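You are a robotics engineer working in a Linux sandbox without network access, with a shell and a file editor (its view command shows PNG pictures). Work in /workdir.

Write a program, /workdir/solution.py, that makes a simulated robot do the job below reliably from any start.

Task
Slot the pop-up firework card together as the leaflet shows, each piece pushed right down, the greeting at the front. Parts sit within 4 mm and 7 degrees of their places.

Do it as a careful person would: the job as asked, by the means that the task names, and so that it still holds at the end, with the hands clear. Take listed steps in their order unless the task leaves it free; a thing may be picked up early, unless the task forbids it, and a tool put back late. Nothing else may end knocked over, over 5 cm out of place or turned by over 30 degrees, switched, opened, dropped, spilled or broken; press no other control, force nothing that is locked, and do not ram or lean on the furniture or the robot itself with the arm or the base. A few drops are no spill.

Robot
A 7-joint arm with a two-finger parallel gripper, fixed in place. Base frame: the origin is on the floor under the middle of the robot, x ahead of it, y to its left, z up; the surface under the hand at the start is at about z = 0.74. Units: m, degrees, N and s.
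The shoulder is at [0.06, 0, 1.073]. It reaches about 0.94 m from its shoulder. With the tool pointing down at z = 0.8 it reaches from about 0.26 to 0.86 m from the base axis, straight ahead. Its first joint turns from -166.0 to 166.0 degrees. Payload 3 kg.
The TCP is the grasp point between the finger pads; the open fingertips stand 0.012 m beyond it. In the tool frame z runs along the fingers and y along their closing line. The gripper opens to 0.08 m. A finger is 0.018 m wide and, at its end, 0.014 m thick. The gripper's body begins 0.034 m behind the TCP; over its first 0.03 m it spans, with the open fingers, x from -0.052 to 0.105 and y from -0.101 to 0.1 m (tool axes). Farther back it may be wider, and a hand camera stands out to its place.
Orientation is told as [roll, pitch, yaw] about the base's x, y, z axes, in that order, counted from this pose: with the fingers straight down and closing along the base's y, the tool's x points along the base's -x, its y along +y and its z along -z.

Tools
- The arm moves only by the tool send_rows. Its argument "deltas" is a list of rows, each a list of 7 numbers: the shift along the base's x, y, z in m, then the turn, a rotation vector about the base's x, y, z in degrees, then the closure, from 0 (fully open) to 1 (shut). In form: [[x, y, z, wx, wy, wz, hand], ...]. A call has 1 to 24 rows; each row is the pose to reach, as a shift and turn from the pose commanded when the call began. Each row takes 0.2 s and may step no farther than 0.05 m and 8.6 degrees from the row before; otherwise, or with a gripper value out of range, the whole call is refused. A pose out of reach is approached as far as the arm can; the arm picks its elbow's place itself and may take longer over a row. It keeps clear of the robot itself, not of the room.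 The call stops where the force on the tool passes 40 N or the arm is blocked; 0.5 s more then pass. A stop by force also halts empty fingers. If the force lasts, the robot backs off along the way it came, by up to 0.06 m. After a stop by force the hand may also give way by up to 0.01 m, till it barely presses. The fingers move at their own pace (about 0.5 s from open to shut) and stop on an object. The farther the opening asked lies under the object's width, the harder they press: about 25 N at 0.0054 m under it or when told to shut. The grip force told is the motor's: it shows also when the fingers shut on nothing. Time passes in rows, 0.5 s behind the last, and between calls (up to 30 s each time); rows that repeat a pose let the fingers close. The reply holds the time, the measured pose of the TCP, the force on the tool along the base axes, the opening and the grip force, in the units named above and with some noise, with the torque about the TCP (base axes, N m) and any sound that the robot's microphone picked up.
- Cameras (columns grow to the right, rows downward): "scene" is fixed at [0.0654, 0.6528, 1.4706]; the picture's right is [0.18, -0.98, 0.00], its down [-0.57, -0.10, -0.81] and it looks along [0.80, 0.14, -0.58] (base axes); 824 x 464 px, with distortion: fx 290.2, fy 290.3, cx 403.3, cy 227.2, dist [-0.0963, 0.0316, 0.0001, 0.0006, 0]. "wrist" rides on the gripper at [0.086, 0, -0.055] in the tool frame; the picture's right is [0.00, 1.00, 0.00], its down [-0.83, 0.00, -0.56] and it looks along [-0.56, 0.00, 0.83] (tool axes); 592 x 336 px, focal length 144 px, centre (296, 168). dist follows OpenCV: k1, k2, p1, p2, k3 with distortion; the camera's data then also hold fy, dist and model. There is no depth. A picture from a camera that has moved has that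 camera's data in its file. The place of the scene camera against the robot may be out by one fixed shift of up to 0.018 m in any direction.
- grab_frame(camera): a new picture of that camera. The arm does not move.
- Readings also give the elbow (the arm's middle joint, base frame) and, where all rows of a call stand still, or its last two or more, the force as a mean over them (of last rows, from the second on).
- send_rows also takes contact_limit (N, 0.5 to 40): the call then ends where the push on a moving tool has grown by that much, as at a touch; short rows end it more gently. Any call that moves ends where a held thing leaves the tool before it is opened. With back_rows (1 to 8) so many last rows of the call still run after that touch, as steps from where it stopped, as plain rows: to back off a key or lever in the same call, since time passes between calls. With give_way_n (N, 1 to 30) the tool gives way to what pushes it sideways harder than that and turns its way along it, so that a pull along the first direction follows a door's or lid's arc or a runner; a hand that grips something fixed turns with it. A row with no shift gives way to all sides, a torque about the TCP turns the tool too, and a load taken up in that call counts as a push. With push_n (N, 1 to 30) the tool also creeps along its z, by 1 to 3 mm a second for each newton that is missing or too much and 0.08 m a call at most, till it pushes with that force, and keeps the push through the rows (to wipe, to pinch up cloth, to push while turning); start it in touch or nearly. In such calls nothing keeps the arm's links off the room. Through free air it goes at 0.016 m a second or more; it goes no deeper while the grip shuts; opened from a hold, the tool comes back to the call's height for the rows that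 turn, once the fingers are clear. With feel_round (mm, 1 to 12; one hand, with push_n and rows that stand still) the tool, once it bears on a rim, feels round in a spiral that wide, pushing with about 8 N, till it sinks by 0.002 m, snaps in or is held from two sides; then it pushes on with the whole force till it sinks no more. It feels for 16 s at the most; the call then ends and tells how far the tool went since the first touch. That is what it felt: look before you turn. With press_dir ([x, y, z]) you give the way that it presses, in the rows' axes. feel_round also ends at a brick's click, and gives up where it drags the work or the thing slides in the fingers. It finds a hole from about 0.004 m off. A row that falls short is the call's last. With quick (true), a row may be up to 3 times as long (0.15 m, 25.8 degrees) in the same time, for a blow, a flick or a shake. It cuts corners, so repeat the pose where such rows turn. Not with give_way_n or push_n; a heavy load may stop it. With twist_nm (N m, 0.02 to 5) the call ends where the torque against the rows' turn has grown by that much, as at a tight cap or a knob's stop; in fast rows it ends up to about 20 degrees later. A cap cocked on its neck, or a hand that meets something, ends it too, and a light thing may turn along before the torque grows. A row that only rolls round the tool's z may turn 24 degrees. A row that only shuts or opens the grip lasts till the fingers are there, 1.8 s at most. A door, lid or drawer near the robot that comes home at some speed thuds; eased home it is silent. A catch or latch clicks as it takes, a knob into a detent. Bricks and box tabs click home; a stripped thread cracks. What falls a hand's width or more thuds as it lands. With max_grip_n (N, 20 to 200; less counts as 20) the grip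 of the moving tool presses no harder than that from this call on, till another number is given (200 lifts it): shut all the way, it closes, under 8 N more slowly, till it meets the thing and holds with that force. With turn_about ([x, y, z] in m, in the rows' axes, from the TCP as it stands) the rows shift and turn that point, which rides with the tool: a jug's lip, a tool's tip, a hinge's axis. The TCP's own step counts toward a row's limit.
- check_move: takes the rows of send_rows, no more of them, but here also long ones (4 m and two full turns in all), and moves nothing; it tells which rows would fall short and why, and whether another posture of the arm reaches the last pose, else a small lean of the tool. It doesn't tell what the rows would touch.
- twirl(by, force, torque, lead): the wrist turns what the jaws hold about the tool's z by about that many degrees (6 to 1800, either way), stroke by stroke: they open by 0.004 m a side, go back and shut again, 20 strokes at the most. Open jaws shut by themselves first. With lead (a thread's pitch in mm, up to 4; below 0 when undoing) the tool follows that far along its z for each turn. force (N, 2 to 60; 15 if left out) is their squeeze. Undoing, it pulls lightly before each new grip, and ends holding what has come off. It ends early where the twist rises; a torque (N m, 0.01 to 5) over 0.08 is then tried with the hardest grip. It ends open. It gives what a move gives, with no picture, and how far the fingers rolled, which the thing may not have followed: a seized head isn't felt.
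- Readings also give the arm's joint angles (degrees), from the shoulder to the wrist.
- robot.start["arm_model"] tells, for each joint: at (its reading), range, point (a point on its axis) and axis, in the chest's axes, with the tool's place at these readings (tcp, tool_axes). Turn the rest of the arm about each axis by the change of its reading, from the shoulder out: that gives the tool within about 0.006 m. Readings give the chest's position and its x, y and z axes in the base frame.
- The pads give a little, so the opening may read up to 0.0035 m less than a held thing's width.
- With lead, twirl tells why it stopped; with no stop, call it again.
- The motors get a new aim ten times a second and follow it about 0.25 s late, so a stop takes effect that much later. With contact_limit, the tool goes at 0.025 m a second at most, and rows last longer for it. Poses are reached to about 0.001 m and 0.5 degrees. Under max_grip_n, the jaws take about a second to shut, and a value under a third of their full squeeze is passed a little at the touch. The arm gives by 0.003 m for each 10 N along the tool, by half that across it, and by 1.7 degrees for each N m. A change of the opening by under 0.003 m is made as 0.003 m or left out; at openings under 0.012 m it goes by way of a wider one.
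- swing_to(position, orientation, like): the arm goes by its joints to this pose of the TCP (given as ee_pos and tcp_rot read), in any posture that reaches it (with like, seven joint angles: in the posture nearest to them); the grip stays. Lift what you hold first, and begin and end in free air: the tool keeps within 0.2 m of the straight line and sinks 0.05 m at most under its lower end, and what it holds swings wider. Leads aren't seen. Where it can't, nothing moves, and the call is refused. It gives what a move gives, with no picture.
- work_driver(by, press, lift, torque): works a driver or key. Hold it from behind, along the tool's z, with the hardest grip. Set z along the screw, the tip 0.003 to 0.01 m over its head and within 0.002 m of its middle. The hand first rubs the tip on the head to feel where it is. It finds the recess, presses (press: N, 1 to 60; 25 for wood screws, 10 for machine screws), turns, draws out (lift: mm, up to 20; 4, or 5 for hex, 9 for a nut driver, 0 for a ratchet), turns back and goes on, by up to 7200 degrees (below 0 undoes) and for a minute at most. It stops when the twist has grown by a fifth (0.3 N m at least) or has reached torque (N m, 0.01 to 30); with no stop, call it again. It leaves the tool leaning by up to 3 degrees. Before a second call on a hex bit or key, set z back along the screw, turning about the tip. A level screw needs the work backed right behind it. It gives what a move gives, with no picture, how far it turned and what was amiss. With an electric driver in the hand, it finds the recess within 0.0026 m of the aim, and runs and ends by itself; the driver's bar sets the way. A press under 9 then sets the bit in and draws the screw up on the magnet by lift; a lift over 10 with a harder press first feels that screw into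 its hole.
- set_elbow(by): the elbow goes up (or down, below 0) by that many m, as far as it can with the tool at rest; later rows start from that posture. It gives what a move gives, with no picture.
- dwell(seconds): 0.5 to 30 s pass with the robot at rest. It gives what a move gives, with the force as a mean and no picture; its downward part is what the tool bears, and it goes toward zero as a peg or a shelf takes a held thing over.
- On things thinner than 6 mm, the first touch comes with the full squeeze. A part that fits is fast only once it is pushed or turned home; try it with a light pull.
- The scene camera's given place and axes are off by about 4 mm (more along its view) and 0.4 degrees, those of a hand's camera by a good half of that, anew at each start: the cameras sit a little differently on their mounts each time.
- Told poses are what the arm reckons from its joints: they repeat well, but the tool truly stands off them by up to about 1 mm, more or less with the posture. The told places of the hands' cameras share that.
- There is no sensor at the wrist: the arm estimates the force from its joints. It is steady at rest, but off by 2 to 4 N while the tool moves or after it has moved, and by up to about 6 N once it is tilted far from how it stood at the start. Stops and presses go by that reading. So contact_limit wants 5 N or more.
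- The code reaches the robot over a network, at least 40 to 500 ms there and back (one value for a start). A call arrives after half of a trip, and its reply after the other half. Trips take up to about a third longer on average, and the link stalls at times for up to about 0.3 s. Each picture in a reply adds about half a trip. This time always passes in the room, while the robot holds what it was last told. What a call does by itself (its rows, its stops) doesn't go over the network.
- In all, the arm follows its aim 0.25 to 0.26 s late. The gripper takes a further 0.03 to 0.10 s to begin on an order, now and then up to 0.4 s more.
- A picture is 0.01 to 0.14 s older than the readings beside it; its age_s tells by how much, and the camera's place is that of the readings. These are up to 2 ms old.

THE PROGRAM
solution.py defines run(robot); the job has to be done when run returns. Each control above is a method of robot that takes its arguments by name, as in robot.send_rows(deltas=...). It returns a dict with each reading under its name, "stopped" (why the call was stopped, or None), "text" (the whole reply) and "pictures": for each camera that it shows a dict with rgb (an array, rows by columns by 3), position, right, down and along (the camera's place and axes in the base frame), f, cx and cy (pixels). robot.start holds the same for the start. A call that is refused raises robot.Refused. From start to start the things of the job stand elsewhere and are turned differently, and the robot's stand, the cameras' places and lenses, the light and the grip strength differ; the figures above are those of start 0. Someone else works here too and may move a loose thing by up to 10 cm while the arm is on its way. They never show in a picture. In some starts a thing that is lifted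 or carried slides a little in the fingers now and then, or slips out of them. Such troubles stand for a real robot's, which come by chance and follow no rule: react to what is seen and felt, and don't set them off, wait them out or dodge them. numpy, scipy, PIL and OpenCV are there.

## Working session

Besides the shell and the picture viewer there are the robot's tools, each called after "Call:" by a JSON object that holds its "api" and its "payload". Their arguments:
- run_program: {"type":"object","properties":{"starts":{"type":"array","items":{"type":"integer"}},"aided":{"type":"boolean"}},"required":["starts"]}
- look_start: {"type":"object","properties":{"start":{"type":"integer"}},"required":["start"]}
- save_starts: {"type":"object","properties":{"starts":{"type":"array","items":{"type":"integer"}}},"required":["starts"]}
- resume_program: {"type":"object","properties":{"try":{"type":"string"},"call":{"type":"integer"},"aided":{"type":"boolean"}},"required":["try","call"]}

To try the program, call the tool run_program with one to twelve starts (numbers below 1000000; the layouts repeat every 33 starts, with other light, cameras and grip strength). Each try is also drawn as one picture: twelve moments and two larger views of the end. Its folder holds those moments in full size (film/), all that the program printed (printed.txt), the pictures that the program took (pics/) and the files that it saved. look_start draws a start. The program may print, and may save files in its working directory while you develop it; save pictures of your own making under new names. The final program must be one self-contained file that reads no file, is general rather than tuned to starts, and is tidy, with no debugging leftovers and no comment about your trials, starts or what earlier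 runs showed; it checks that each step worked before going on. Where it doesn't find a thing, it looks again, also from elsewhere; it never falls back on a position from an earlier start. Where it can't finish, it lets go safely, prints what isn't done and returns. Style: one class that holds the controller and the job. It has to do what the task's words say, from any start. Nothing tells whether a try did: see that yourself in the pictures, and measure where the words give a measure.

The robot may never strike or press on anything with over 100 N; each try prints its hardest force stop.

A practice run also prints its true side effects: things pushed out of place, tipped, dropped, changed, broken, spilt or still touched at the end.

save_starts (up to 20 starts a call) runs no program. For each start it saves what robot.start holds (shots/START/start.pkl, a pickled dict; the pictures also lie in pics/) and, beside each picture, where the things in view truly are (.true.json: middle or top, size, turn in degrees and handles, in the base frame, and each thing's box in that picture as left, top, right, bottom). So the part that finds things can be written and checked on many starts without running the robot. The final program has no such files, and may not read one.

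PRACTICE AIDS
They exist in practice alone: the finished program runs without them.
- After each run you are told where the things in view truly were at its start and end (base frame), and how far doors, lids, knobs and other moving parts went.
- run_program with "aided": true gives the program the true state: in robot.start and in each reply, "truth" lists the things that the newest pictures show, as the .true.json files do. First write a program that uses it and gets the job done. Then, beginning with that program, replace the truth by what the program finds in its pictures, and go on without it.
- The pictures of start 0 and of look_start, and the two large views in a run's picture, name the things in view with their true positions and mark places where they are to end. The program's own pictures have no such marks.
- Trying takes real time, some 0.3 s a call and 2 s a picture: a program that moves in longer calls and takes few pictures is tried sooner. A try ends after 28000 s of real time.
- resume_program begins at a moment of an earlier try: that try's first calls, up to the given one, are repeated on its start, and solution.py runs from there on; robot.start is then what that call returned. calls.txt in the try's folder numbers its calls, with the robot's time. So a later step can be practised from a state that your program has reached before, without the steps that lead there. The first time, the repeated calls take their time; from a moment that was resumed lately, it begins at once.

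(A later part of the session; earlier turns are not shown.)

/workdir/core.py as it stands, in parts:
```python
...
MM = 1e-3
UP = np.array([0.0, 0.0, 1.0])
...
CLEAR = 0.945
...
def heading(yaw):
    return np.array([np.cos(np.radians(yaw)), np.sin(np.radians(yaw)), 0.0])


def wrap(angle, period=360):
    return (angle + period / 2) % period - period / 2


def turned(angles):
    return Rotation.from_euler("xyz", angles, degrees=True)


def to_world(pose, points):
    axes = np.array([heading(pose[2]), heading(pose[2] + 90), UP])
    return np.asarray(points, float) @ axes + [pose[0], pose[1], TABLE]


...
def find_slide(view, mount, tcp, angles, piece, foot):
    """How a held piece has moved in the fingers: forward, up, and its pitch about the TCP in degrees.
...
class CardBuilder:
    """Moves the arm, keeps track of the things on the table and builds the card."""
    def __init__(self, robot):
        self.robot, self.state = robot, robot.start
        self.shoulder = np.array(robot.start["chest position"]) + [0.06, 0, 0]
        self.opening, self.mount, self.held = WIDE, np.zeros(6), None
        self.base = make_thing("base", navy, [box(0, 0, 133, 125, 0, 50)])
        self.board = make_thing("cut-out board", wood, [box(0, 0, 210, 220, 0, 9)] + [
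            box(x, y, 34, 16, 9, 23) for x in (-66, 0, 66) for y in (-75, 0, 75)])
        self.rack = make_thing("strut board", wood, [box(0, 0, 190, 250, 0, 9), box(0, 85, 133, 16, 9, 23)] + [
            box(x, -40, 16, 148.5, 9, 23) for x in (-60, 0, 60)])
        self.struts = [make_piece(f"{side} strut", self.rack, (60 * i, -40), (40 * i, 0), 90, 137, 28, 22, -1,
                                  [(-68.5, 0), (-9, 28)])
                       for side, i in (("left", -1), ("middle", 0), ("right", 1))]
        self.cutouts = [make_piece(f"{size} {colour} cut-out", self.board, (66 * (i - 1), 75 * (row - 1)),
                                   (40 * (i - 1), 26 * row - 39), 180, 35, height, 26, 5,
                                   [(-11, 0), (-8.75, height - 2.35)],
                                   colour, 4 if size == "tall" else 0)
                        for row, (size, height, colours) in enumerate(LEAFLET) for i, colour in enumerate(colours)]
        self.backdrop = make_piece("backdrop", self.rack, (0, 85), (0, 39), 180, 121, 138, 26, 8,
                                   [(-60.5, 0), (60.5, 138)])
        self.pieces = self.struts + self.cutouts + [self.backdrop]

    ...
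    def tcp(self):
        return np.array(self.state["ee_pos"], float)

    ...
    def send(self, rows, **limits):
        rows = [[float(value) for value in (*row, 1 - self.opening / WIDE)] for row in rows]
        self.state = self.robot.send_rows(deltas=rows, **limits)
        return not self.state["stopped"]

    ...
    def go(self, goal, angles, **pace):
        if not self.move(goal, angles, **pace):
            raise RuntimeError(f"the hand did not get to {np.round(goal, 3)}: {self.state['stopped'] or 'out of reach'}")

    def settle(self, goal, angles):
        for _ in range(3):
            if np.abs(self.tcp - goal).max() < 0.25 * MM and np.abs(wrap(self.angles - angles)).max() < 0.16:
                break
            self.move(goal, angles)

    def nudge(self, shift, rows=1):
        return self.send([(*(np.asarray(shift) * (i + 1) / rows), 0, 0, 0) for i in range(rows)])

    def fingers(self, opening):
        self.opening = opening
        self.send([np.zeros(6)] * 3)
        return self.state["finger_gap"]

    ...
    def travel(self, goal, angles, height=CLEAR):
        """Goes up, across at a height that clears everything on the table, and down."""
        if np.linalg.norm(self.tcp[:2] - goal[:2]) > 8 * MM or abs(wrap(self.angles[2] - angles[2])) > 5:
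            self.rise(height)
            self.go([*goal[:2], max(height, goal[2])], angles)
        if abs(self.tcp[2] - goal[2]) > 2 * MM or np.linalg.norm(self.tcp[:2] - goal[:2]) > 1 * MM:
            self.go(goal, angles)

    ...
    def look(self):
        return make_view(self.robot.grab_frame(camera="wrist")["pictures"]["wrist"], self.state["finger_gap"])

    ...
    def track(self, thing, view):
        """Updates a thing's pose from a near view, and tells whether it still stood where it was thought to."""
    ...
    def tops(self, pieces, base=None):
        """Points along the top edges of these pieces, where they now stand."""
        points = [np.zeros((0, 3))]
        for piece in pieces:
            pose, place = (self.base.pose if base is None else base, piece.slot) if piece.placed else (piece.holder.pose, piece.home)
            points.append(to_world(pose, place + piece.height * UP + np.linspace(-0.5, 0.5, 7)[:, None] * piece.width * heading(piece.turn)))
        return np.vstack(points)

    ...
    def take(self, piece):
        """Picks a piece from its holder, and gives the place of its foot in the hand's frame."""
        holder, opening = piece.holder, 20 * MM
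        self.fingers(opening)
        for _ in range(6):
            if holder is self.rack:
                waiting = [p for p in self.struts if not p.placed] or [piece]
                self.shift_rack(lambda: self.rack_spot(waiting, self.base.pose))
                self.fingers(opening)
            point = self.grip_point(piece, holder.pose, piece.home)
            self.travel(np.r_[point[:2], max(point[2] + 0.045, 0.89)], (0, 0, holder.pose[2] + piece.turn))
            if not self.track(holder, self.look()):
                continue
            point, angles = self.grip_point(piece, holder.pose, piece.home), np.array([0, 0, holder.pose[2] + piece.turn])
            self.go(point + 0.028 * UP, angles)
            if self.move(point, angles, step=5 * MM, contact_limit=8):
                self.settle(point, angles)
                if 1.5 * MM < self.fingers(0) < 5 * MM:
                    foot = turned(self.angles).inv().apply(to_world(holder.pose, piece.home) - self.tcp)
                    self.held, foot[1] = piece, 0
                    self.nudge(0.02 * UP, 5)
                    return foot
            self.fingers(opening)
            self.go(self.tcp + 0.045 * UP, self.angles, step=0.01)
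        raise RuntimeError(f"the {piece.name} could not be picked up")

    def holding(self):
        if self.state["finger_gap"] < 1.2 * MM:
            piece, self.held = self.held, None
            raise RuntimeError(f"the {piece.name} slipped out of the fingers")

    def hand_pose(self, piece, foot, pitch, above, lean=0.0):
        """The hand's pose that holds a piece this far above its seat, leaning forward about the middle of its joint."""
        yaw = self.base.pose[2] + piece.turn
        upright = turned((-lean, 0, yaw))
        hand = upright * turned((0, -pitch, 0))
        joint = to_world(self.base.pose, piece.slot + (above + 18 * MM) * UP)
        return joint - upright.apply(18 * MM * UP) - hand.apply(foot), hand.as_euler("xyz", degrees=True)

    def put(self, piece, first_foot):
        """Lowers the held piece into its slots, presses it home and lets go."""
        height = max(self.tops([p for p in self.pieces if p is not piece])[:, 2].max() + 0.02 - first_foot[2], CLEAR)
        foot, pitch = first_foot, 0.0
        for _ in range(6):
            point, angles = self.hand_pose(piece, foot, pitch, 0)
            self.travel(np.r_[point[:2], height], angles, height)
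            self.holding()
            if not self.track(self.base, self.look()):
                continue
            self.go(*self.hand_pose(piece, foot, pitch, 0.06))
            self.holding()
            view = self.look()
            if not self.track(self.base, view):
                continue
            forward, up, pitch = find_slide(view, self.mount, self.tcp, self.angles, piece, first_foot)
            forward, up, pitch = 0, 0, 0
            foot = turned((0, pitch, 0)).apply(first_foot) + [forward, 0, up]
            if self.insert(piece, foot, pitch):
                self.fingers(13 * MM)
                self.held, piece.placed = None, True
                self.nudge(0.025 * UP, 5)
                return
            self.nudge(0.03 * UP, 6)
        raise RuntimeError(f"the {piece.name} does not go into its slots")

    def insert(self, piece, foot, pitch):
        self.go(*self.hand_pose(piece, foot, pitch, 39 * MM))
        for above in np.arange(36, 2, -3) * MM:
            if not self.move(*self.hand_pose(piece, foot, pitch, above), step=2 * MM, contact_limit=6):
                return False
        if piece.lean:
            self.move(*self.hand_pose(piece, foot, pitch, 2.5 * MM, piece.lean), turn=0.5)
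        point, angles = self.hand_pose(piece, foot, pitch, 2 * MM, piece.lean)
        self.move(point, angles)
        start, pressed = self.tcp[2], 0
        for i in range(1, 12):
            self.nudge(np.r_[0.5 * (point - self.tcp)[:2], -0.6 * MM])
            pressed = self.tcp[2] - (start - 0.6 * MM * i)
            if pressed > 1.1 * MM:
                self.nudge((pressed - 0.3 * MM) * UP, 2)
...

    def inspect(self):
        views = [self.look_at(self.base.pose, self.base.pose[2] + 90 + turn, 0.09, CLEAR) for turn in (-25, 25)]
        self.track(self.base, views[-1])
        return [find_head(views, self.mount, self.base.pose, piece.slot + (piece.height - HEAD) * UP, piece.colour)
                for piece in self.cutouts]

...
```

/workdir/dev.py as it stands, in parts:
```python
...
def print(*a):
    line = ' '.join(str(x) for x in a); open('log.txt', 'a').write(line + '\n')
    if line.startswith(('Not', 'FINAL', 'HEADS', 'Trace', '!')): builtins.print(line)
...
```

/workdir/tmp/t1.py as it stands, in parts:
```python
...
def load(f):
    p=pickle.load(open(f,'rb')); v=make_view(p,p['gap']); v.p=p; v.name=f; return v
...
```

```bash
cd /workdir && python3 - <<'E'
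import sys; sys.path.insert(0,'/workdir/tmp')
from ld import *
tr=pickle.load(open('runs/013_start1/trace.pk','rb'))
for name in ('insert short teal cut-out','insert tall teal cut-out'):
    rows=[t for t in tr if t[0]==name]
    ref=np.array(rows[3][2]); 
    for t in rows:
        d=turned((0,0,-45)).inv().apply(np.array(t[2])-ref)*1e3
        print((np.array(t[1][:3])*1e3).round(1), np.array(t[1][3:]).round(2), d.round(1), t[3], t[4], t[5], t[6])
    print()
E
```

```text
[ -0.4   0.8 -21. ] [-0.28 -0.14 -0.16] [-1.4 -0.6  9. ] [-0.1, 0.0, 135.2] [2.6, -0.5, 0.0] 0.003 385.5
[ 0.8 -0.1 -2.5] [-0.07  0.07 -0.16] [-0.6  0.8  6.9] [-0.1, 0.1, 135.2] [2.6, 0.0, -0.3] 0.003 386.7
[-0.8 -0.5 -3.4] [-0.    0.14 -0.16] [-1.6 -0.6  3.5] [0.4, 0.3, 134.7] [2.5, 0.2, -0.3] 0.003 388.0
[ 0.9 -0.2 -3. ] [ 0.49 -0.07  0.34] [0. 0. 0.] [0.1, -0.4, 135.2] [2.0, 2.0, -0.4] 0.003 389.2
[-0.6  0.5 -2.5] [-0.21 -0.35 -0.16] [-0.1 -0.1 -2.3] [-0.1, 0.1, 134.8] [3.3, 1.5, -0.4] 0.003 390.5
[-0.4  0.5 -3.2] [0.   0.14 0.24] [-1.5 -0.4 -5.3] [-0.1, 0.1, 135.3] [2.7, 1.6, 0.3] 0.003 391.7
[ 0.7 -0.3 -3.2] [-0.    0.14 -0.26] [-0.7  0.  -8.4] [0.0, -0.3, 134.8] [2.4, 2.1, -0.1] 0.003 393.0
[-0.1  0.  -3.1] [-0.21 -0.21  0.24] [ -0.6   0.1 -11.4] [0.0, -0.2, 134.9] [2.8, 2.3, 0.5] 0.003 394.2
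[-0.3  0.  -3.1] [-0.14 -0.14  0.14] [ -1.   -0.1 -15. ] [-0.1, 0.3, 135.4] [3.0, 1.8, 1.1] 0.003 395.5
[ 0.2 -0.1 -2.5] [ 0.14  0.28 -0.36] [ -0.8  -0.1 -17.2] [0.0, -0.2, 134.9] [2.9, 1.0, 1.5] 0.003 396.7
[ 0.1  0.  -3.3] [-0.14 -0.14  0.14] [ -1.2   0.2 -20.2] [0.3, 0.4, 134.9] [2.9, 1.2, 1.7] 0.003 398.0
[ 0.1 -0.5 -3.3] [0.5  0.07 0.14] [ -0.1  -0.4 -23.9] [0.0, -0.2, 134.9] [2.9, 1.4, 1.1] 0.003 399.2
[-0.2  0.7 -2.6] [-0.14 -0.14  0.14] [ -1.1   0.1 -26.5] [0.0, -0.2, 135.5] [3.1, 0.6, 1.3] 0.003 400.5
[ 0.1 -0.3 -1. ] [-0.14 -0.14 -0.46] [ -0.8   0.3 -27.2] [-0.2, 0.3, 135.0] [2.5, 0.8, 1.4] 0.003 401.6
[-0.1 -0.1 -0.6] [0 0 0] [ -1.1   0.1 -28.6] [-0.1, 0.3, 134.9] [2.8, 1.2, 1.6] 0.003 402.6
[ 0.  -0.1 -0.6] [0 0 0] [ -1.    0.1 -28.5] [-0.2, 0.3, 134.9] [2.9, 1.2, 1.5] 0.003 403.7
[-0.  -0.1 -0.6] [0 0 0] [ -0.7   0.1 -29.5] [-0.1, 0.3, 134.9] [2.9, 1.1, 1.9] 0.003 404.7
[-0.1 -0.  -0.6] [0 0 0] [ -0.7   0.1 -29.4] [-0.2, 0.3, 134.9] [2.8, 1.0, 2.0] 0.003 405.8
[-0.1 -0.  -0.6] [0 0 0] [ -0.5  -0.5 -29.7] [-0.2, 0.2, 134.9] [2.4, 1.0, 4.5] 0.003 406.8
[ 0.   0.3 -0.6] [0 0 0] [ -0.4  -0.4 -29.7] [-0.2, 0.3, 134.9] [2.8, 1.1, 4.3] 0.003 407.9
[0.  0.  0.8] [0 0 0] [ -0.4  -0.4 -29.7] [-0.2, 0.3, 134.9] [2.9, 1.2, 4.3] 0.003 409.1
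[0. 0. 0.] [0. 0. 0.] [ -0.4  -0.3 -30.7] [-0.2, 0.3, 134.9] [3.3, 1.4, 1.6] 0.0129 410.8
[ 0.  0. 25.] [0 0 0] [-0.6 -0.4 -5.5] [-0.2, 0.3, 134.9] [1.7, 2.7, -1.8] 0.0129 412.6

[ -0.2  -0.1 -21.3] [-0.14  0.   -0.04] [-0.1 -0.1  8.5] [0.1, -0.1, 135.1] [4.6, 2.3, 1.2] 0.0024 598.0
[ 0.4  0.1 -2.8] [ 0.   -0.14 -0.14] [0.8 0.1 5.8] [0.2, -0.1, 135.0] [4.0, 1.8, 0.6] 0.0024 599.3
[-0.4  0.6 -3.1] [ 0.07 -0.21 -0.04] [-0.9  0.8  2.4] [0.2, -0.1, 135.1] [6.1, 1.9, 1.6] 0.0024 600.6
[ 0.3 -1.1 -2.7] [ 0.07 -0.21 -0.14] [0. 0. 0.] [0.0, 0.4, 134.5] [4.2, 3.2, 1.0] 0.0024 601.8
[ 0.2  0.1 -3.3] [0.28 0.28 0.46] [ 0.4  0.2 -3.6] [-0.3, -0.3, 135.1] [4.1, 2.8, 2.4] 0.0024 603.1
[-0.2  0.2 -2.7] [-0.42 -0.   -0.13] [ 0.1  0.6 -6.3] [0.2, -0.1, 135.1] [3.3, 2.5, 1.9] 0.0024 604.3
[-0.3 -0.2 -3. ] [ 0.07 -0.21 -0.14] [ 0.4 -0.3 -8.7] [-0.1, 0.4, 135.1] [3.6, 1.8, 1.8] 0.0024 605.6
[ 0.1  0.6 -3.6] [ 0.21  0.35 -0.14] [ -0.4   0.8 -12.8] [0.1, -0.1, 134.6] [3.0, 0.1, 1.8] 0.0024 606.8
[-0.1 -0.7 -2.5] [-0.   -0.14  0.36] [  0.    0.  -15.1] [0.1, -0.1, 135.1] [3.5, 1.1, 1.2] 0.0024 608.1
[ 0.2  0.1 -3.2] [ 0.   -0.14 -0.14] [  0.1   0.1 -18.9] [0.1, -0.1, 135.1] [3.6, 1.4, 2.6] 0.0024 609.3
[ 0.   0.1 -2.4] [ 0.   -0.14 -0.14] [  0.5   0.1 -20.8] [-0.3, 0.1, 134.7] [4.3, 2.0, 1.4] 0.0024 610.6
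[-0.2  0.4 -3.5] [-0.14  0.28  0.26] [ -0.6  -0.4 -24.3] [-0.3, 0.1, 134.7] [5.3, 1.9, 1.3] 0.0024 611.8
[ 0.9 -0.  -3. ] [-0.14  0.28  0.26] [  0.4   1.3 -26.9] [0.4, -0.2, 135.2] [4.3, 0.3, 1.1] 0.0024 613.1
[-5.6 -5.2 -1.1] [ 2.97 -3.25 -0.24] [ -0.4  -6.2 -27.7] [-4.0, 0.3, 135.2] [3.7, 1.9, 2.2] 0.0024 615.9
[ 0.2 -0.4 -0.8] [ 0.21  0.21 -0.24] [  0.   -7.1 -27.7] [-4.2, -0.3, 134.8] [4.2, 1.7, 3.7] 0.0024 617.0
[ 0.3  0.2 -0.6] [0 0 0] [ -0.1  -6.7 -28. ] [-4.0, -0.2, 134.8] [4.1, 1.8, 2.8] 0.0024 618.0
[ 0.2  0.1 -0.6] [0 0 0] [  1.   -6.5 -30.4] [-4.1, -0.3, 134.7] [2.4, 0.7, 0.2] 0.0024 619.1
[-0.2  0.4 -0.6] [0 0 0] [  1.   -6.5 -30.4] [-4.1, -0.3, 134.8] [2.5, 0.7, 0.1] 0.0024 620.1
[-0.2  0.4 -0.6] [0 0 0] [ -0.5  -6.  -31. ] [-4.1, -0.2, 134.7] [3.1, -0.3, 0.9] 0.0024 621.2
[ 0.1 -0.3 -0.6] [0 0 0] [ -0.6  -6.1 -31. ] [-4.1, -0.2, 134.8] [2.9, -0.3, 2.0] 0.0024 622.2
[ 0.2 -0.3 -0.6] [0 0 0] [ -0.1  -5.7 -31.1] [-4.1, -0.4, 134.8] [1.4, -0.1, 3.9] 0.0024 623.3
[-0.1 -0.3 -0.6] [0 0 0] [ -0.1  -6.4 -31.1] [-4.2, -0.3, 134.8] [2.7, 0.1, 4.4] 0.0024 624.4
[ 0.1 -0.1 -0.6] [0 0 0] [  0.1  -5.9 -31.1] [-4.2, -0.4, 134.8] [2.8, 0.5, 6.2] 0.0024 625.4
[0.  0.  1.1] [0 0 0] [  0.3  -6.4 -31. ] [-4.1, -0.4, 134.9] [2.3, 0.8, 5.1] 0.0024 626.6
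[0. 0. 0.] [0. 0. 0.] [  0.1  -6.4 -31. ] [-4.1, -0.3, 134.8] [3.7, 0.6, 0.2] 0.0135 628.7
[ 0.  0. 25.] [0 0 0] [ 0.6 -6.4 -7.7] [-4.1, -0.3, 134.8] [3.1, 1.0, -1.0] 0.0135 630.6
```

```bash
cd /workdir && cat core.py > solution.py; cat >> solution.py <<'E'
import pickle
def run(robot):
    b=CardBuilder(robot); out={}
    def rec(k,goal,ang): out.setdefault(k,[]).append((goal.copy(),ang.copy(),b.tcp,b.angles,b.state['joint angles'],b.state['wrist_force'],b.state['clock']))
    for loc,yaw in (((0.55,0.33),135),((0.66,0.25),140)):
      for mode in ('open','half','full','long','longlim'):
        ang=np.array([0,0,yaw],float); goal=np.array([*loc,0.93])
        b.go([loc[0]-0.05,loc[1]+0.03,1.0],[0,0,yaw-10]); b.go([*loc,1.0],ang); b.go(goal,ang); rec((loc,mode),goal,ang)
        if mode.startswith('long'):
            for i in range(3):
                goal=goal-0.012*UP
                b.send([(0,0,-0.002*(k+1),0,0,0) for k in range(6)], **({'contact_limit':6} if mode=='longlim' else {})); rec((loc,mode),goal,ang)
            for i in range(3):
                b.nudge(np.zeros(3),5); rec((loc,mode),goal,ang)
            continue
        g={'open':0,'half':0.4,'full':1}[mode]
        for i in range(14):
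            e=(goal-b.tcp)*g; r=(turned(ang)*turned(b.angles).inv()).as_rotvec(degrees=True)*g
            step=0.003 if i<10 else 0.0006
            goal=goal-step*UP
            b.send([(*(e-step*UP),*r)]); rec((loc,mode),goal,ang)
    pickle.dump(out,open('arm.pk','wb'))
E
```

```text
(no output)
```

Call:
{"api": "run_program", "payload": {"starts": [1], "aided": true}}

```text
start 1: the program ran to its end; ended at 181 s after 138 calls; force stops 0; side effects: none; picture: runs/014_start1/film.png
truly, at the start (base frame, m): pop-up card base middle [0.513, 0.348, 0.765], turned -117.0 degrees; slotted card strut middle [0.698, 0.258, 0.763], turned 21.0 degrees; slotted card strut middle [0.719, 0.202, 0.763], turned 21.0 degrees; slotted card strut middle [0.74, 0.146, 0.763], turned 21.0 degrees; short firework cut-out middle [0.297, 0.53, 0.781], turned -45.0 degrees; short firework cut-out middle [0.344, 0.484, 0.781], turned -45.0 degrees; short firework cut-out middle [0.25, 0.577, 0.781], turned -45.0 degrees; medium firework cut-out middle [0.397, 0.537, 0.794], turned -45.0 degrees; medium firework cut-out middle [0.303, 0.63, 0.794], turned -45.0 degrees; medium firework cut-out middle [0.35, 0.583, 0.794], turned -45.0 degrees; tall firework cut-out middle [0.358, 0.684, 0.807], turned -45.0 degrees; tall firework cut-out middle [0.451, 0.591, 0.807], turned -45.0 degrees; tall firework cut-out middle [0.404, 0.638, 0.807], turned -45.0 degrees; night sky backdrop middle [0.834, 0.245, 0.818], turned -69.0 degrees; cut-out board middle [0.35, 0.583, 0.751], turned -45.0 degrees
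truly, at the end (base frame, m): pop-up card base middle [0.513, 0.348, 0.765], turned -117.0 degrees; slotted card strut middle [0.698, 0.258, 0.763], turned 21.0 degrees; slotted card strut middle [0.719, 0.202, 0.763], turned 21.0 degrees; slotted card strut middle [0.74, 0.146, 0.763], turned 21.0 degrees; short firework cut-out middle [0.297, 0.53, 0.781], turned -45.0 degrees; short firework cut-out middle [0.344, 0.484, 0.781], turned -45.0 degrees; short firework cut-out middle [0.25, 0.577, 0.781], turned -45.0 degrees; medium firework cut-out middle [0.397, 0.537, 0.794], turned -45.0 degrees; medium firework cut-out middle [0.303, 0.63, 0.794], turned -45.0 degrees; medium firework cut-out middle [0.35, 0.583, 0.794], turned -45.0 degrees; tall firework cut-out middle [0.358, 0.684, 0.807], turned -45.0 degrees; tall firework cut-out middle [0.451, 0.591, 0.807], turned -45.0 degrees; tall firework cut-out middle [0.404, 0.638, 0.807], turned -45.0 degrees; night sky backdrop middle [0.834, 0.245, 0.818], turned -69.0 degrees; strut board middle [0.757, 0.216, 0.751], turned -69.0 degrees; pop-up card leaflet middle [0.78, 0.614, 0.873], turned -38.0 degrees
```

```bash
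cd /workdir && cat > tmp/t9.py <<'E'
import sys; sys.path.insert(0,'/workdir/tmp')
from ld import *
out=pickle.load(open(sys.argv[1],'rb'))
for k,rows in out.items():
    print(k)
    E=np.array([np.r_[(r[2]-r[0])*1e3, wrap(r[3]-r[1])] for r in rows])
    F=np.array([((r[2]+turned(r[3]).apply([0,0,-0.11]))-(r[0]+[0,0,-0.11]))*1e3 for r in rows])
    for name,col in (('x',E[:,0]),('y',E[:,1]),('z',E[:,2]),('roll',E[:,3]),('pit',E[:,4]),('yaw',E[:,5]),('fx',F[:,0]),('fy',F[:,1])):
        print('  ',name.ljust(4),' '.join('%5.1f'%v for v in col))
E
python3 tmp/t9.py runs/014_start1/arm.pk
```

```text
((0.55, 0.33), 'open')
   x      0.5   0.5   0.3   0.4   0.3   0.2   0.3   0.3   0.0   0.2   0.2   0.1   0.0   0.2   0.2
   y      0.0   0.1   0.1   0.2   0.0   0.1   0.2   0.1   0.4   0.2   0.3   0.3   0.3   0.3   0.3
   z     -0.5  -0.1  -0.2  -0.1  -0.4  -0.8  -0.3  -0.2  -0.1  -0.6  -0.5   0.3  -0.3  -0.5   0.2
   roll  -0.3  -0.3  -0.3  -0.3  -0.3  -0.3  -0.3  -0.3  -0.3  -0.3  -0.3  -0.3  -0.3  -0.3  -0.3
   pit    0.2   0.2   0.2   0.2   0.2   0.2   0.2   0.2   0.2   0.2   0.2   0.2   0.2   0.2   0.2
   yaw    0.0   0.0   0.0  -0.1  -0.1  -0.1  -0.1  -0.1  -0.1  -0.1  -0.1  -0.1  -0.1  -0.1  -0.1
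   fx     1.2   1.2   1.0   1.1   1.0   0.9   1.0   1.0   0.7   0.9   0.9   0.8   0.7   0.9   0.9
   fy     0.1   0.2   0.2   0.3   0.1   0.2   0.3   0.2   0.5   0.3   0.4   0.4   0.4   0.4   0.4
((0.55, 0.33), 'half')
   x      0.1   0.2  -0.3   0.4  -0.1  -0.1   0.0   0.1  -0.1  -0.3  -0.4   0.1   0.1   0.7   0.2
   y      1.0   0.8  -0.3   0.6  -0.2   0.1  -0.1   0.3   0.4  -0.6  -0.6   0.4   0.3  -0.1   0.0
   z      0.3   0.0   0.0  -0.3  -0.4   0.3   0.1  -0.3   0.2  -0.7   0.3  -0.4   0.3   0.4  -0.4
   roll  -0.2   0.0   0.0   0.0  -0.1  -0.1  -0.1  -0.1  -0.1   0.3   0.3   0.3  -0.2   0.0  -0.1
   pit    0.2  -0.3  -0.3   0.1   0.0   0.0   0.1   0.0   0.0   0.2   0.2   0.2   0.0  -0.3  -0.3
   yaw    0.1   0.1   0.1  -0.3  -0.3  -0.3   0.2   0.2   0.2  -0.2  -0.2  -0.2  -0.2   0.3   0.3
   fx     0.6  -0.2  -0.7   0.5   0.0   0.0   0.3   0.2   0.0  -0.4  -0.5  -0.0   0.4   0.3  -0.1
   fy     1.0   1.2   0.1   0.5  -0.1   0.2  -0.1   0.4   0.5  -1.3  -1.3  -0.3   0.6   0.3   0.5
((0.55, 0.33), 'full')
   x     -0.4   0.2   0.3  -0.5   0.0   0.2   0.1   0.2  -0.2  -0.3  -0.3   0.2   0.4   0.4  -0.7
   y     -0.5  -0.2  -0.2   1.0  -0.5   0.0  -0.2   0.0   0.1   0.0   0.0   0.0   0.0   0.0   0.3
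   z      0.9  -0.5   0.2   0.3  -0.3   0.2   0.0  -0.2   0.3  -0.8   0.6   0.1  -0.5   0.2   0.8
   roll  -0.1  -0.1  -0.1   0.3  -0.2   0.2  -0.2  -0.2   0.2   0.0  -0.1   0.3  -0.1  -0.1   0.0
   pit    0.0   0.0   0.0   0.2  -0.1   0.1   0.0   0.0   0.1   0.0   0.0   0.1   0.0   0.0  -0.5
   yaw   -0.1  -0.1  -0.1   0.3   0.3  -0.3  -0.3   0.2   0.2  -0.2   0.2  -0.3   0.2   0.2  -0.3
   fx    -0.3   0.3   0.4  -0.6   0.1   0.1   0.4   0.5  -0.3  -0.3  -0.2  -0.1   0.5   0.5  -1.4
   fy    -0.4  -0.1  -0.1   0.3  -0.1  -0.4   0.1   0.3  -0.3   0.0   0.1  -0.5   0.1   0.1   1.0
((0.55, 0.33), 'long')
   x      0.1  -0.1   0.3   0.2   0.2   0.2   0.2
   y     -0.5   0.1   0.2   0.6   0.6   0.6   0.6
   z     -0.5  -0.3  -0.1   0.2   0.3   0.3   0.3
   roll   0.0   0.0   0.0   0.0   0.0   0.0   0.0
   pit    0.3   0.3   0.3   0.3   0.3   0.3   0.3
   yaw   -0.1  -0.1  -0.1  -0.1  -0.1  -0.1  -0.1
   fx     0.5   0.3   0.7   0.6   0.6   0.6   0.6
   fy    -0.9  -0.3  -0.2   0.2   0.2   0.2   0.2
((0.55, 0.33), 'longlim')
   x     -0.3  -0.3   0.0   0.3   0.2   0.3   0.3
   y      0.2   0.0   0.3   0.4   0.4   0.4   0.4
   z      1.0   0.5   0.4   0.4   0.4   0.4   0.4
   roll  -0.4  -0.2  -0.2  -0.2  -0.2  -0.2  -0.2
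   pit    0.2   0.2   0.2   0.2   0.2   0.2   0.2
   yaw   -0.2  -0.1  -0.1  -0.1  -0.1  -0.1  -0.1
   fx     0.5   0.2   0.5   0.8   0.7   0.8   0.8
   fy     0.5  -0.0   0.3   0.4   0.4   0.4   0.4
((0.66, 0.25), 'open')
   x      1.1   0.6   0.7   0.6   0.5   0.6   0.5   0.7   0.8   0.9   0.7   0.7   0.8   0.8   0.7
   y     -0.3   0.2   0.1  -0.6  -0.1  -0.3  -0.1   0.0   0.0  -0.1   0.1   0.1   0.1   0.1   0.0
   z      0.4   0.3   0.4   0.4   0.5  -0.1  -0.2   0.5   0.8   0.5   0.1   0.8   0.3   1.0   0.4
   roll  -0.2  -0.1  -0.2  -0.2  -0.1  -0.1  -0.1  -0.1  -0.2  -0.2  -0.1  -0.2  -0.1  -0.2  -0.1
   pit   -0.1  -0.1  -0.1  -0.1  -0.1  -0.1  -0.1  -0.1  -0.1  -0.1  -0.1  -0.1  -0.1  -0.1  -0.1
   yaw   -0.3  -0.2  -0.2  -0.2  -0.2  -0.2  -0.2  -0.2  -0.2  -0.2  -0.2  -0.2  -0.2  -0.2  -0.2
   fx     1.2   0.6   0.8   0.7   0.5   0.6   0.5   0.7   0.9   1.0   0.7   0.8   0.8   0.9   0.7
   fy     0.1   0.5   0.5  -0.2   0.2  -0.0   0.2   0.3   0.4   0.3   0.4   0.5   0.4   0.5   0.3
((0.66, 0.25), 'half')
   x     -0.5  -0.2  -0.3  -0.5   0.1   0.3  -0.1   0.1   0.1   0.0   0.0   0.0   0.0   0.1   0.1
   y     -1.1   0.2   0.4  -0.7  -0.1  -0.1   0.1   0.1  -0.2  -0.2   0.1   0.0   0.1   0.2   0.1
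   z      0.1  -0.4   0.3  -0.4   0.2   0.3  -0.1   0.0  -0.2   0.3  -0.1  -0.5   0.2  -0.4   0.3
   roll   0.1   0.1   0.1   0.1  -0.4   0.1   0.1   0.1   0.1  -0.4  -0.4   0.0   0.0   0.0   0.0
   pit    0.1   0.1   0.1   0.1  -0.1   0.1   0.1   0.1   0.1   0.0   0.0  -0.2  -0.2  -0.2  -0.2
   yaw   -0.1  -0.1  -0.1  -0.1  -0.1  -0.1  -0.1  -0.1  -0.1  -0.1  -0.1   0.3   0.3   0.3  -0.2
   fx    -0.5  -0.2  -0.3  -0.5   0.4   0.3  -0.1   0.1   0.1   0.5   0.5  -0.3  -0.3  -0.2  -0.2
   fy    -1.4  -0.1   0.1  -1.0   0.6  -0.4  -0.2  -0.2  -0.5   0.4   0.7   0.2   0.3   0.4   0.3
((0.66, 0.25), 'full')
   x     -0.4   0.1  -0.2   0.5  -0.3   0.1   0.0   0.0   0.1  -0.3   0.3   0.4  -0.4  -0.3   0.3
   y     -0.2   0.6  -0.9   0.4   0.5  -0.4  -0.4   0.3   0.8  -0.9   0.2   0.1  -0.6   0.5  -0.1
   z     -0.9   0.2  -0.1   0.3  -0.3   0.3  -0.5   0.5   0.4  -0.9   0.6  -0.2  -0.2   0.3  -0.4
   roll   0.0   0.1   0.1   0.0  -0.4   0.1   0.1  -0.1   0.0   0.0  -0.1   0.1  -0.1   0.0   0.1
   pit    0.0   0.0   0.0   0.4  -0.2  -0.1  -0.1   0.3  -0.1  -0.1   0.3  -0.3   0.2   0.2  -0.3
   yaw   -0.1  -0.1  -0.1   0.2   0.3  -0.3  -0.3   0.2   0.3  -0.3   0.1   0.1   0.1   0.1  -0.4
   fx    -0.4  -0.0  -0.3   1.1  -0.1  -0.2  -0.3   0.6  -0.0  -0.4   0.9  -0.2   0.0  -0.0  -0.3
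   fy    -0.2   0.5  -1.0  -0.1   1.3  -0.4  -0.4   0.1   0.9  -0.8  -0.0   0.3  -0.7   0.3   0.1
((0.66, 0.25), 'long')
   x     -0.8  -0.3  -0.3  -0.5  -0.5  -0.5  -0.5
   y     -0.7  -0.5  -0.6  -0.2  -0.2  -0.2  -0.2
   z     -1.0  -0.3  -0.1  -0.3   0.0   0.0   0.0
   roll  -0.3  -0.3  -0.3  -0.3  -0.3  -0.3  -0.3
   pit    0.3   0.3   0.3   0.3   0.3   0.3   0.3
   yaw    0.0   0.0   0.0   0.0   0.0   0.0   0.0
   fx     0.0   0.5   0.5   0.3   0.3   0.3   0.3
   fy    -0.6  -0.4  -0.5  -0.1  -0.1  -0.1  -0.1
((0.66, 0.25), 'longlim')
   x     -0.4  -0.1  -0.1  -0.1  -0.1  -0.1  -0.1
   y     -0.6  -0.3  -0.3  -0.7  -0.6  -0.7  -0.6
   z     -0.4  -0.5  -0.4  -0.4  -0.2  -0.2  -0.2
   roll  -0.2  -0.2  -0.2  -0.2  -0.2  -0.2  -0.2
   pit    0.2   0.2   0.3   0.2   0.3   0.3   0.2
   yaw   -0.3  -0.2  -0.2  -0.2  -0.2  -0.2  -0.2
   fx     0.1   0.4   0.6   0.4   0.6   0.6   0.4
   fy    -0.6  -0.3  -0.4  -0.7  -0.7  -0.8  -0.6
```

```bash
cd /workdir && python3 - <<'E'
s=open('core.py').read()
old=s[s.index("    def put(self"):s.index("    def inspect(self")]
new='''    def put(self, piece, first_foot):
        """Lowers the held piece into its slots, presses it home and lets go."""
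        height = max(self.tops([p for p in self.pieces if p is not piece])[:, 2].max() + 0.025 - first_foot[2], CLEAR)
        foot, pitch = first_foot, 0.0
        for _ in range(6):
            point, angles = self.hand_pose(piece, foot, pitch, 0)
            self.travel(np.r_[point[:2], height], angles, height)
            self.holding()
            if not self.track(self.base, self.look()):
                continue
            point, angles = self.hand_pose(piece, foot, pitch, 48 * MM)
            self.go(point - 0.03 * heading(angles[2]) * (piece is self.backdrop), angles)
            self.holding()
            view = self.look()
            if not self.track(self.base, view):
                continue
            forward, up, pitch = find_slide(view, self.mount, self.tcp, self.angles, piece, first_foot)
            foot = turned((0, pitch, 0)).apply(first_foot) + [forward, 0, up]
            if self.insert(piece, foot, pitch):
                self.fingers(13 * MM)
                self.held, piece.placed = None, True
                self.nudge(0.025 * UP, 5)
                return
            self.nudge(0.03 * UP, 6)
        raise RuntimeError(f"the {piece.name} does not go into its slots")

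    def insert(self, piece, foot, pitch):
        """Lines the foot up on the way down, then goes on without corrections, which would only shake it."""
        def miss():
            return to_world(self.base.pose, piece.slot) - self.tcp - turned(self.angles).apply(foot)

        self.go(*self.hand_pose(piece, foot, pitch, 45 * MM))
        for _ in range(6):
            if not self.nudge(np.r_[0.5 * miss()[:2], -3 * MM], contact_limit=6):
                return False
        if not self.nudge((miss()[2] + 2 * MM) * UP, 12, contact_limit=6):
            return False
        start = self.tcp[2]
        for i in range(1, 12):
            self.nudge(-0.6 * MM * UP)
            pressed = self.tcp[2] - (start - 0.6 * MM * i)
            if pressed > 1.1 * MM:
                seated = abs(miss()[2]) < 4 * MM
                self.nudge((pressed + 0.6 * MM) * UP, 2)
                return seated
        return False

'''
s=s.replace(old,new)
s=s.replace('''    def nudge(self, shift, rows=1):
        return self.send([(*(np.asarray(shift) * (i + 1) / rows), 0, 0, 0) for i in range(rows)])''','''    def nudge(self, shift, rows=1, **limits):
        return self.send([(*(np.asarray(shift) * (i + 1) / rows), 0, 0, 0) for i in range(rows)], **limits)''')
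old=s[s.index("    def settle(self"):s.index("    def nudge(self")]
s=s.replace(old,'')
s=s.replace("                self.settle(point, angles)\n","")
s=s.replace('4 if size == "tall" else 0)','0)')
open('core.py','w').write(s)
E
cat core.py dev.py > solution.py
```

```text
(no output)
```

Call:
{"api": "run_program", "payload": {"starts": [6,1,0,2], "aided": true}}

```text
start 6: the program ran to its end; ended at 294 s after 239 calls; force stops 0; side effects: none; picture: runs/015_start6/film.png
truly, at the start (base frame, m): pop-up card base middle [0.57, 0.3, 0.765], turned 146.0 degrees; slotted card strut middle [0.68, 0.161, 0.763], turned 33.0 degrees; slotted card strut middle [0.713, 0.111, 0.763], turned 33.0 degrees; slotted card strut middle [0.746, 0.061, 0.763], turned 33.0 degrees; short firework cut-out middle [0.316, 0.445, 0.781], turned -38.0 degrees; short firework cut-out middle [0.368, 0.405, 0.781], turned -38.0 degrees; short firework cut-out middle [0.264, 0.486, 0.781], turned -38.0 degrees; medium firework cut-out middle [0.414, 0.464, 0.794], turned -38.0 degrees; medium firework cut-out middle [0.31, 0.545, 0.794], turned -38.0 degrees; medium firework cut-out middle [0.362, 0.504, 0.794], turned -38.0 degrees; tall firework cut-out middle [0.358, 0.606, 0.807], turned -38.0 degrees; tall firework cut-out middle [0.462, 0.524, 0.807], turned -38.0 degrees; tall firework cut-out middle [0.41, 0.565, 0.807], turned -38.0 degrees; night sky backdrop middle [0.815, 0.178, 0.818], turned -57.0 degrees; cut-out board middle [0.362, 0.504, 0.751], turned -38.0 degrees; pop-up card leaflet middle [0.792, 0.538, 0.873], turned -57.0 degrees
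truly, at the end (base frame, m): pop-up card base middle [0.569, 0.301, 0.765], turned -38.0 degrees; slotted card strut middle [0.538, 0.326, 0.776], turned 51.0 degrees; slotted card strut middle [0.569, 0.301, 0.776], turned 52.0 degrees; slotted card strut middle [0.6, 0.276, 0.776], turned 51.0 degrees; short firework cut-out middle [0.514, 0.295, 0.798], turned -39.0 degrees; short firework cut-out middle [0.544, 0.271, 0.798], turned -38.0 degrees; short firework cut-out middle [0.467, 0.329, 0.772], turned -38.0 degrees; medium firework cut-out middle [0.414, 0.464, 0.794], turned -38.0 degrees; medium firework cut-out middle [0.31, 0.545, 0.794], turned -38.0 degrees; medium firework cut-out middle [0.362, 0.504, 0.794], turned -38.0 degrees; tall firework cut-out middle [0.358, 0.606, 0.807], turned -38.0 degrees; tall firework cut-out middle [0.462, 0.524, 0.807], turned -38.0 degrees; tall firework cut-out middle [0.41, 0.565, 0.807], turned -38.0 degrees; night sky backdrop middle [0.815, 0.178, 0.818], turned -57.0 degrees; cut-out board middle [0.362, 0.504, 0.751], turned -38.0 degrees; strut board middle [0.746, 0.133, 0.751], turned -57.0 degrees
Not finished: the hand did not get to [0.577 0.245 0.971]: stopped in row 10: the held thing left the tool; the commanded pose is now the measured one.

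start 1: the program ran to its end; ended at 822 s after 574 calls; force stops 0; side effects: none; picture: runs/015_start1/film.png
truly, at the start (base frame, m): pop-up card base middle [0.513, 0.348, 0.765], turned -117.0 degrees; slotted card strut middle [0.698, 0.258, 0.763], turned 21.0 degrees; slotted card strut middle [0.719, 0.202, 0.763], turned 21.0 degrees; slotted card strut middle [0.74, 0.146, 0.763], turned 21.0 degrees; short firework cut-out middle [0.297, 0.53, 0.781], turned -45.0 degrees; short firework cut-out middle [0.344, 0.484, 0.781], turned -45.0 degrees; short firework cut-out middle [0.25, 0.577, 0.781], turned -45.0 degrees; medium firework cut-out middle [0.397, 0.537, 0.794], turned -45.0 degrees; medium firework cut-out middle [0.303, 0.63, 0.794], turned -45.0 degrees; medium firework cut-out middle [0.35, 0.583, 0.794], turned -45.0 degrees; tall firework cut-out middle [0.358, 0.684, 0.807], turned -45.0 degrees; tall firework cut-out middle [0.451, 0.591, 0.807], turned -45.0 degrees; tall firework cut-out middle [0.404, 0.638, 0.807], turned -45.0 degrees; night sky backdrop middle [0.834, 0.245, 0.818], turned -69.0 degrees; cut-out board middle [0.35, 0.583, 0.751], turned -45.0 degrees
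truly, at the end (base frame, m): pop-up card base middle [0.513, 0.349, 0.765], turned -44.0 degrees; slotted card strut middle [0.484, 0.377, 0.776], turned 46.0 degrees; slotted card strut middle [0.513, 0.349, 0.776], turned 46.0 degrees; slotted card strut middle [0.542, 0.321, 0.776], turned 46.0 degrees; short firework cut-out middle [0.457, 0.349, 0.798], turned -44.0 degrees; short firework cut-out middle [0.488, 0.32, 0.798], turned -44.0 degrees; short firework cut-out middle [0.516, 0.292, 0.798], turned -44.0 degrees; medium firework cut-out middle [0.477, 0.366, 0.811], turned -44.0 degrees; medium firework cut-out middle [0.504, 0.34, 0.811], turned -44.0 degrees; medium firework cut-out middle [0.533, 0.311, 0.811], turned -44.0 degrees; tall firework cut-out middle [0.497, 0.383, 0.824], turned -44.0 degrees; tall firework cut-out middle [0.526, 0.355, 0.824], turned -44.0 degrees; tall firework cut-out middle [0.554, 0.327, 0.824], turned -44.0 degrees; night sky backdrop middle [0.54, 0.377, 0.835], turned -45.0 degrees; strut board middle [0.757, 0.216, 0.751], turned -69.0 degrees; cut-out board middle [0.35, 0.583, 0.751], turned -45.0 degrees
HEADS 0.49(+1.5,+0.4) 0.48(+4.7,+2.2) 0.53(+4.0,+0.5) 0.79(+4.8,-0.1) 0.61(+0.3,-0.5) 0.58(+1.6,+1.1) 0.00(-0.0,+0.0) 0.76(+8.1,-0.7) 0.00(-0.0,+0.0)
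FINAL -39,-1/0 1,-1/0 41,0/0 | +1,-1/0 +3,+0/5 +3,-0/5 +4,-0/4 +1,-0/0 +2,-1/0 +6,-0/5 +6,-0/5 +6,-1/5 bd +1,-1/0

start 0: the program ran to its end; ended at 644 s after 580 calls; force stops 0; side effects: pu sky is still touched; picture: runs/015_start0/film.png
truly, at the start (base frame, m): pop-up card base middle [0.63, 0.229, 0.765], turned 29.0 degrees; slotted card strut middle [0.758, 0.092, 0.763], turned 61.0 degrees; slotted card strut middle [0.81, 0.063, 0.763], turned 61.0 degrees; slotted card strut middle [0.863, 0.034, 0.763], turned 61.0 degrees; short firework cut-out middle [0.403, 0.424, 0.781], turned -45.0 degrees; short firework cut-out middle [0.45, 0.378, 0.781], turned -45.0 degrees; short firework cut-out middle [0.356, 0.471, 0.781], turned -45.0 degrees; medium firework cut-out middle [0.503, 0.431, 0.794], turned -45.0 degrees; medium firework cut-out middle [0.409, 0.524, 0.794], turned -45.0 degrees; medium firework cut-out middle [0.456, 0.477, 0.794], turned -45.0 degrees; tall firework cut-out middle [0.464, 0.578, 0.807], turned -45.0 degrees; tall firework cut-out middle [0.557, 0.485, 0.807], turned -45.0 degrees; tall firework cut-out middle [0.51, 0.532, 0.807], turned -45.0 degrees; night sky backdrop middle [0.869, 0.17, 0.818], turned -29.0 degrees; cut-out board middle [0.456, 0.477, 0.751], turned -45.0 degrees
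truly, at the end (base frame, m): pop-up card base middle [0.626, 0.233, 0.765], turned -45.0 degrees; slotted card strut middle [0.598, 0.261, 0.776], turned 45.0 degrees; slotted card strut middle [0.626, 0.233, 0.776], turned 45.0 degrees; slotted card strut middle [0.654, 0.205, 0.776], turned 45.0 degrees; short firework cut-out middle [0.568, 0.236, 0.798], turned -45.0 degrees; short firework cut-out middle [0.596, 0.207, 0.798], turned -45.0 degrees; short firework cut-out middle [0.627, 0.177, 0.798], turned -45.0 degrees; medium firework cut-out middle [0.584, 0.256, 0.811], turned -45.0 degrees; medium firework cut-out middle [0.614, 0.227, 0.811], turned -45.0 degrees; medium firework cut-out middle [0.648, 0.192, 0.811], turned -45.0 degrees; tall firework cut-out middle [0.602, 0.276, 0.823], turned -45.0 degrees; tall firework cut-out middle [0.631, 0.247, 0.824], turned -45.0 degrees; tall firework cut-out middle [0.668, 0.209, 0.824], turned -45.0 degrees; night sky backdrop middle [0.647, 0.267, 0.883], turned -45.0 degrees; strut board middle [0.777, 0.091, 0.751], turned -29.0 degrees; pop-up card leaflet middle [0.793, 0.55, 0.873], turned -52.0 degrees
Not finished: the backdrop does not go into its slots.

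start 2: the program ran to its end; ended at 592 s after 507 calls; force stops 0; side effects: none; picture: runs/015_start2/film.png
truly, at the start (base frame, m): pop-up card base middle [0.552, 0.376, 0.765], turned 108.0 degrees; slotted card strut middle [0.662, 0.202, 0.763], turned 55.0 degrees; slotted card strut middle [0.711, 0.167, 0.763], turned 55.0 degrees; slotted card strut middle [0.76, 0.133, 0.763], turned 55.0 degrees; short firework cut-out middle [0.332, 0.499, 0.781], turned -43.0 degrees; short firework cut-out middle [0.381, 0.454, 0.781], turned -43.0 degrees; short firework cut-out middle [0.284, 0.543, 0.781], turned -43.0 degrees; medium firework cut-out middle [0.432, 0.509, 0.794], turned -43.0 degrees; medium firework cut-out middle [0.335, 0.598, 0.794], turned -43.0 degrees; medium firework cut-out middle [0.383, 0.553, 0.794], turned -43.0 degrees; tall firework cut-out middle [0.387, 0.655, 0.807], turned -43.0 degrees; tall firework cut-out middle [0.484, 0.565, 0.807], turned -43.0 degrees; tall firework cut-out middle [0.436, 0.61, 0.807], turned -43.0 degrees; night sky backdrop middle [0.782, 0.267, 0.818], turned -35.0 degrees; cut-out board middle [0.383, 0.553, 0.751], turned -43.0 degrees
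truly, at the end (base frame, m): pop-up card base middle [0.554, 0.373, 0.765], turned -42.0 degrees; slotted card strut middle [0.524, 0.399, 0.776], turned 48.0 degrees; slotted card strut middle [0.554, 0.373, 0.776], turned 48.0 degrees; slotted card strut middle [0.584, 0.346, 0.776], turned 47.0 degrees; short firework cut-out middle [0.498, 0.37, 0.798], turned -42.0 degrees; short firework cut-out middle [0.528, 0.344, 0.798], turned -42.0 degrees; short firework cut-out middle [0.557, 0.317, 0.798], turned -42.0 degrees; medium firework cut-out middle [0.518, 0.388, 0.811], turned -42.0 degrees; medium firework cut-out middle [0.546, 0.36, 0.811], turned -42.0 degrees; medium firework cut-out middle [0.575, 0.337, 0.811], turned -43.0 degrees; tall firework cut-out middle [0.537, 0.406, 0.824], turned -42.0 degrees; tall firework cut-out middle [0.561, 0.38, 0.824], turned -42.0 degrees; tall firework cut-out middle [0.59, 0.353, 0.824], turned -43.0 degrees; night sky backdrop middle [0.581, 0.401, 0.835], turned -42.0 degrees; strut board middle [0.733, 0.199, 0.751], turned -35.0 degrees; cut-out board middle [0.383, 0.553, 0.751], turned -43.0 degrees
HEADS 0.56(+1.8,-0.1) 0.48(+1.1,+2.0) 0.58(-1.2,-0.2) 0.77(+5.4,-1.4) 0.78(+4.0,-4.1) 0.67(+0.3,-0.5) 0.00(-0.0,+0.0) 0.00(-0.0,+0.0) 0.00(-0.0,+0.0)
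FINAL -39,-2/0 0,-1/0 41,-1/0 | +1,-2/0 +0,-1/0 +0,-2/0 +3,-1/5 +3,-3/6 -0,-1/0 +5,-1/5 +1,-4/5 +0,-5/5 bd +1,-1/0
```

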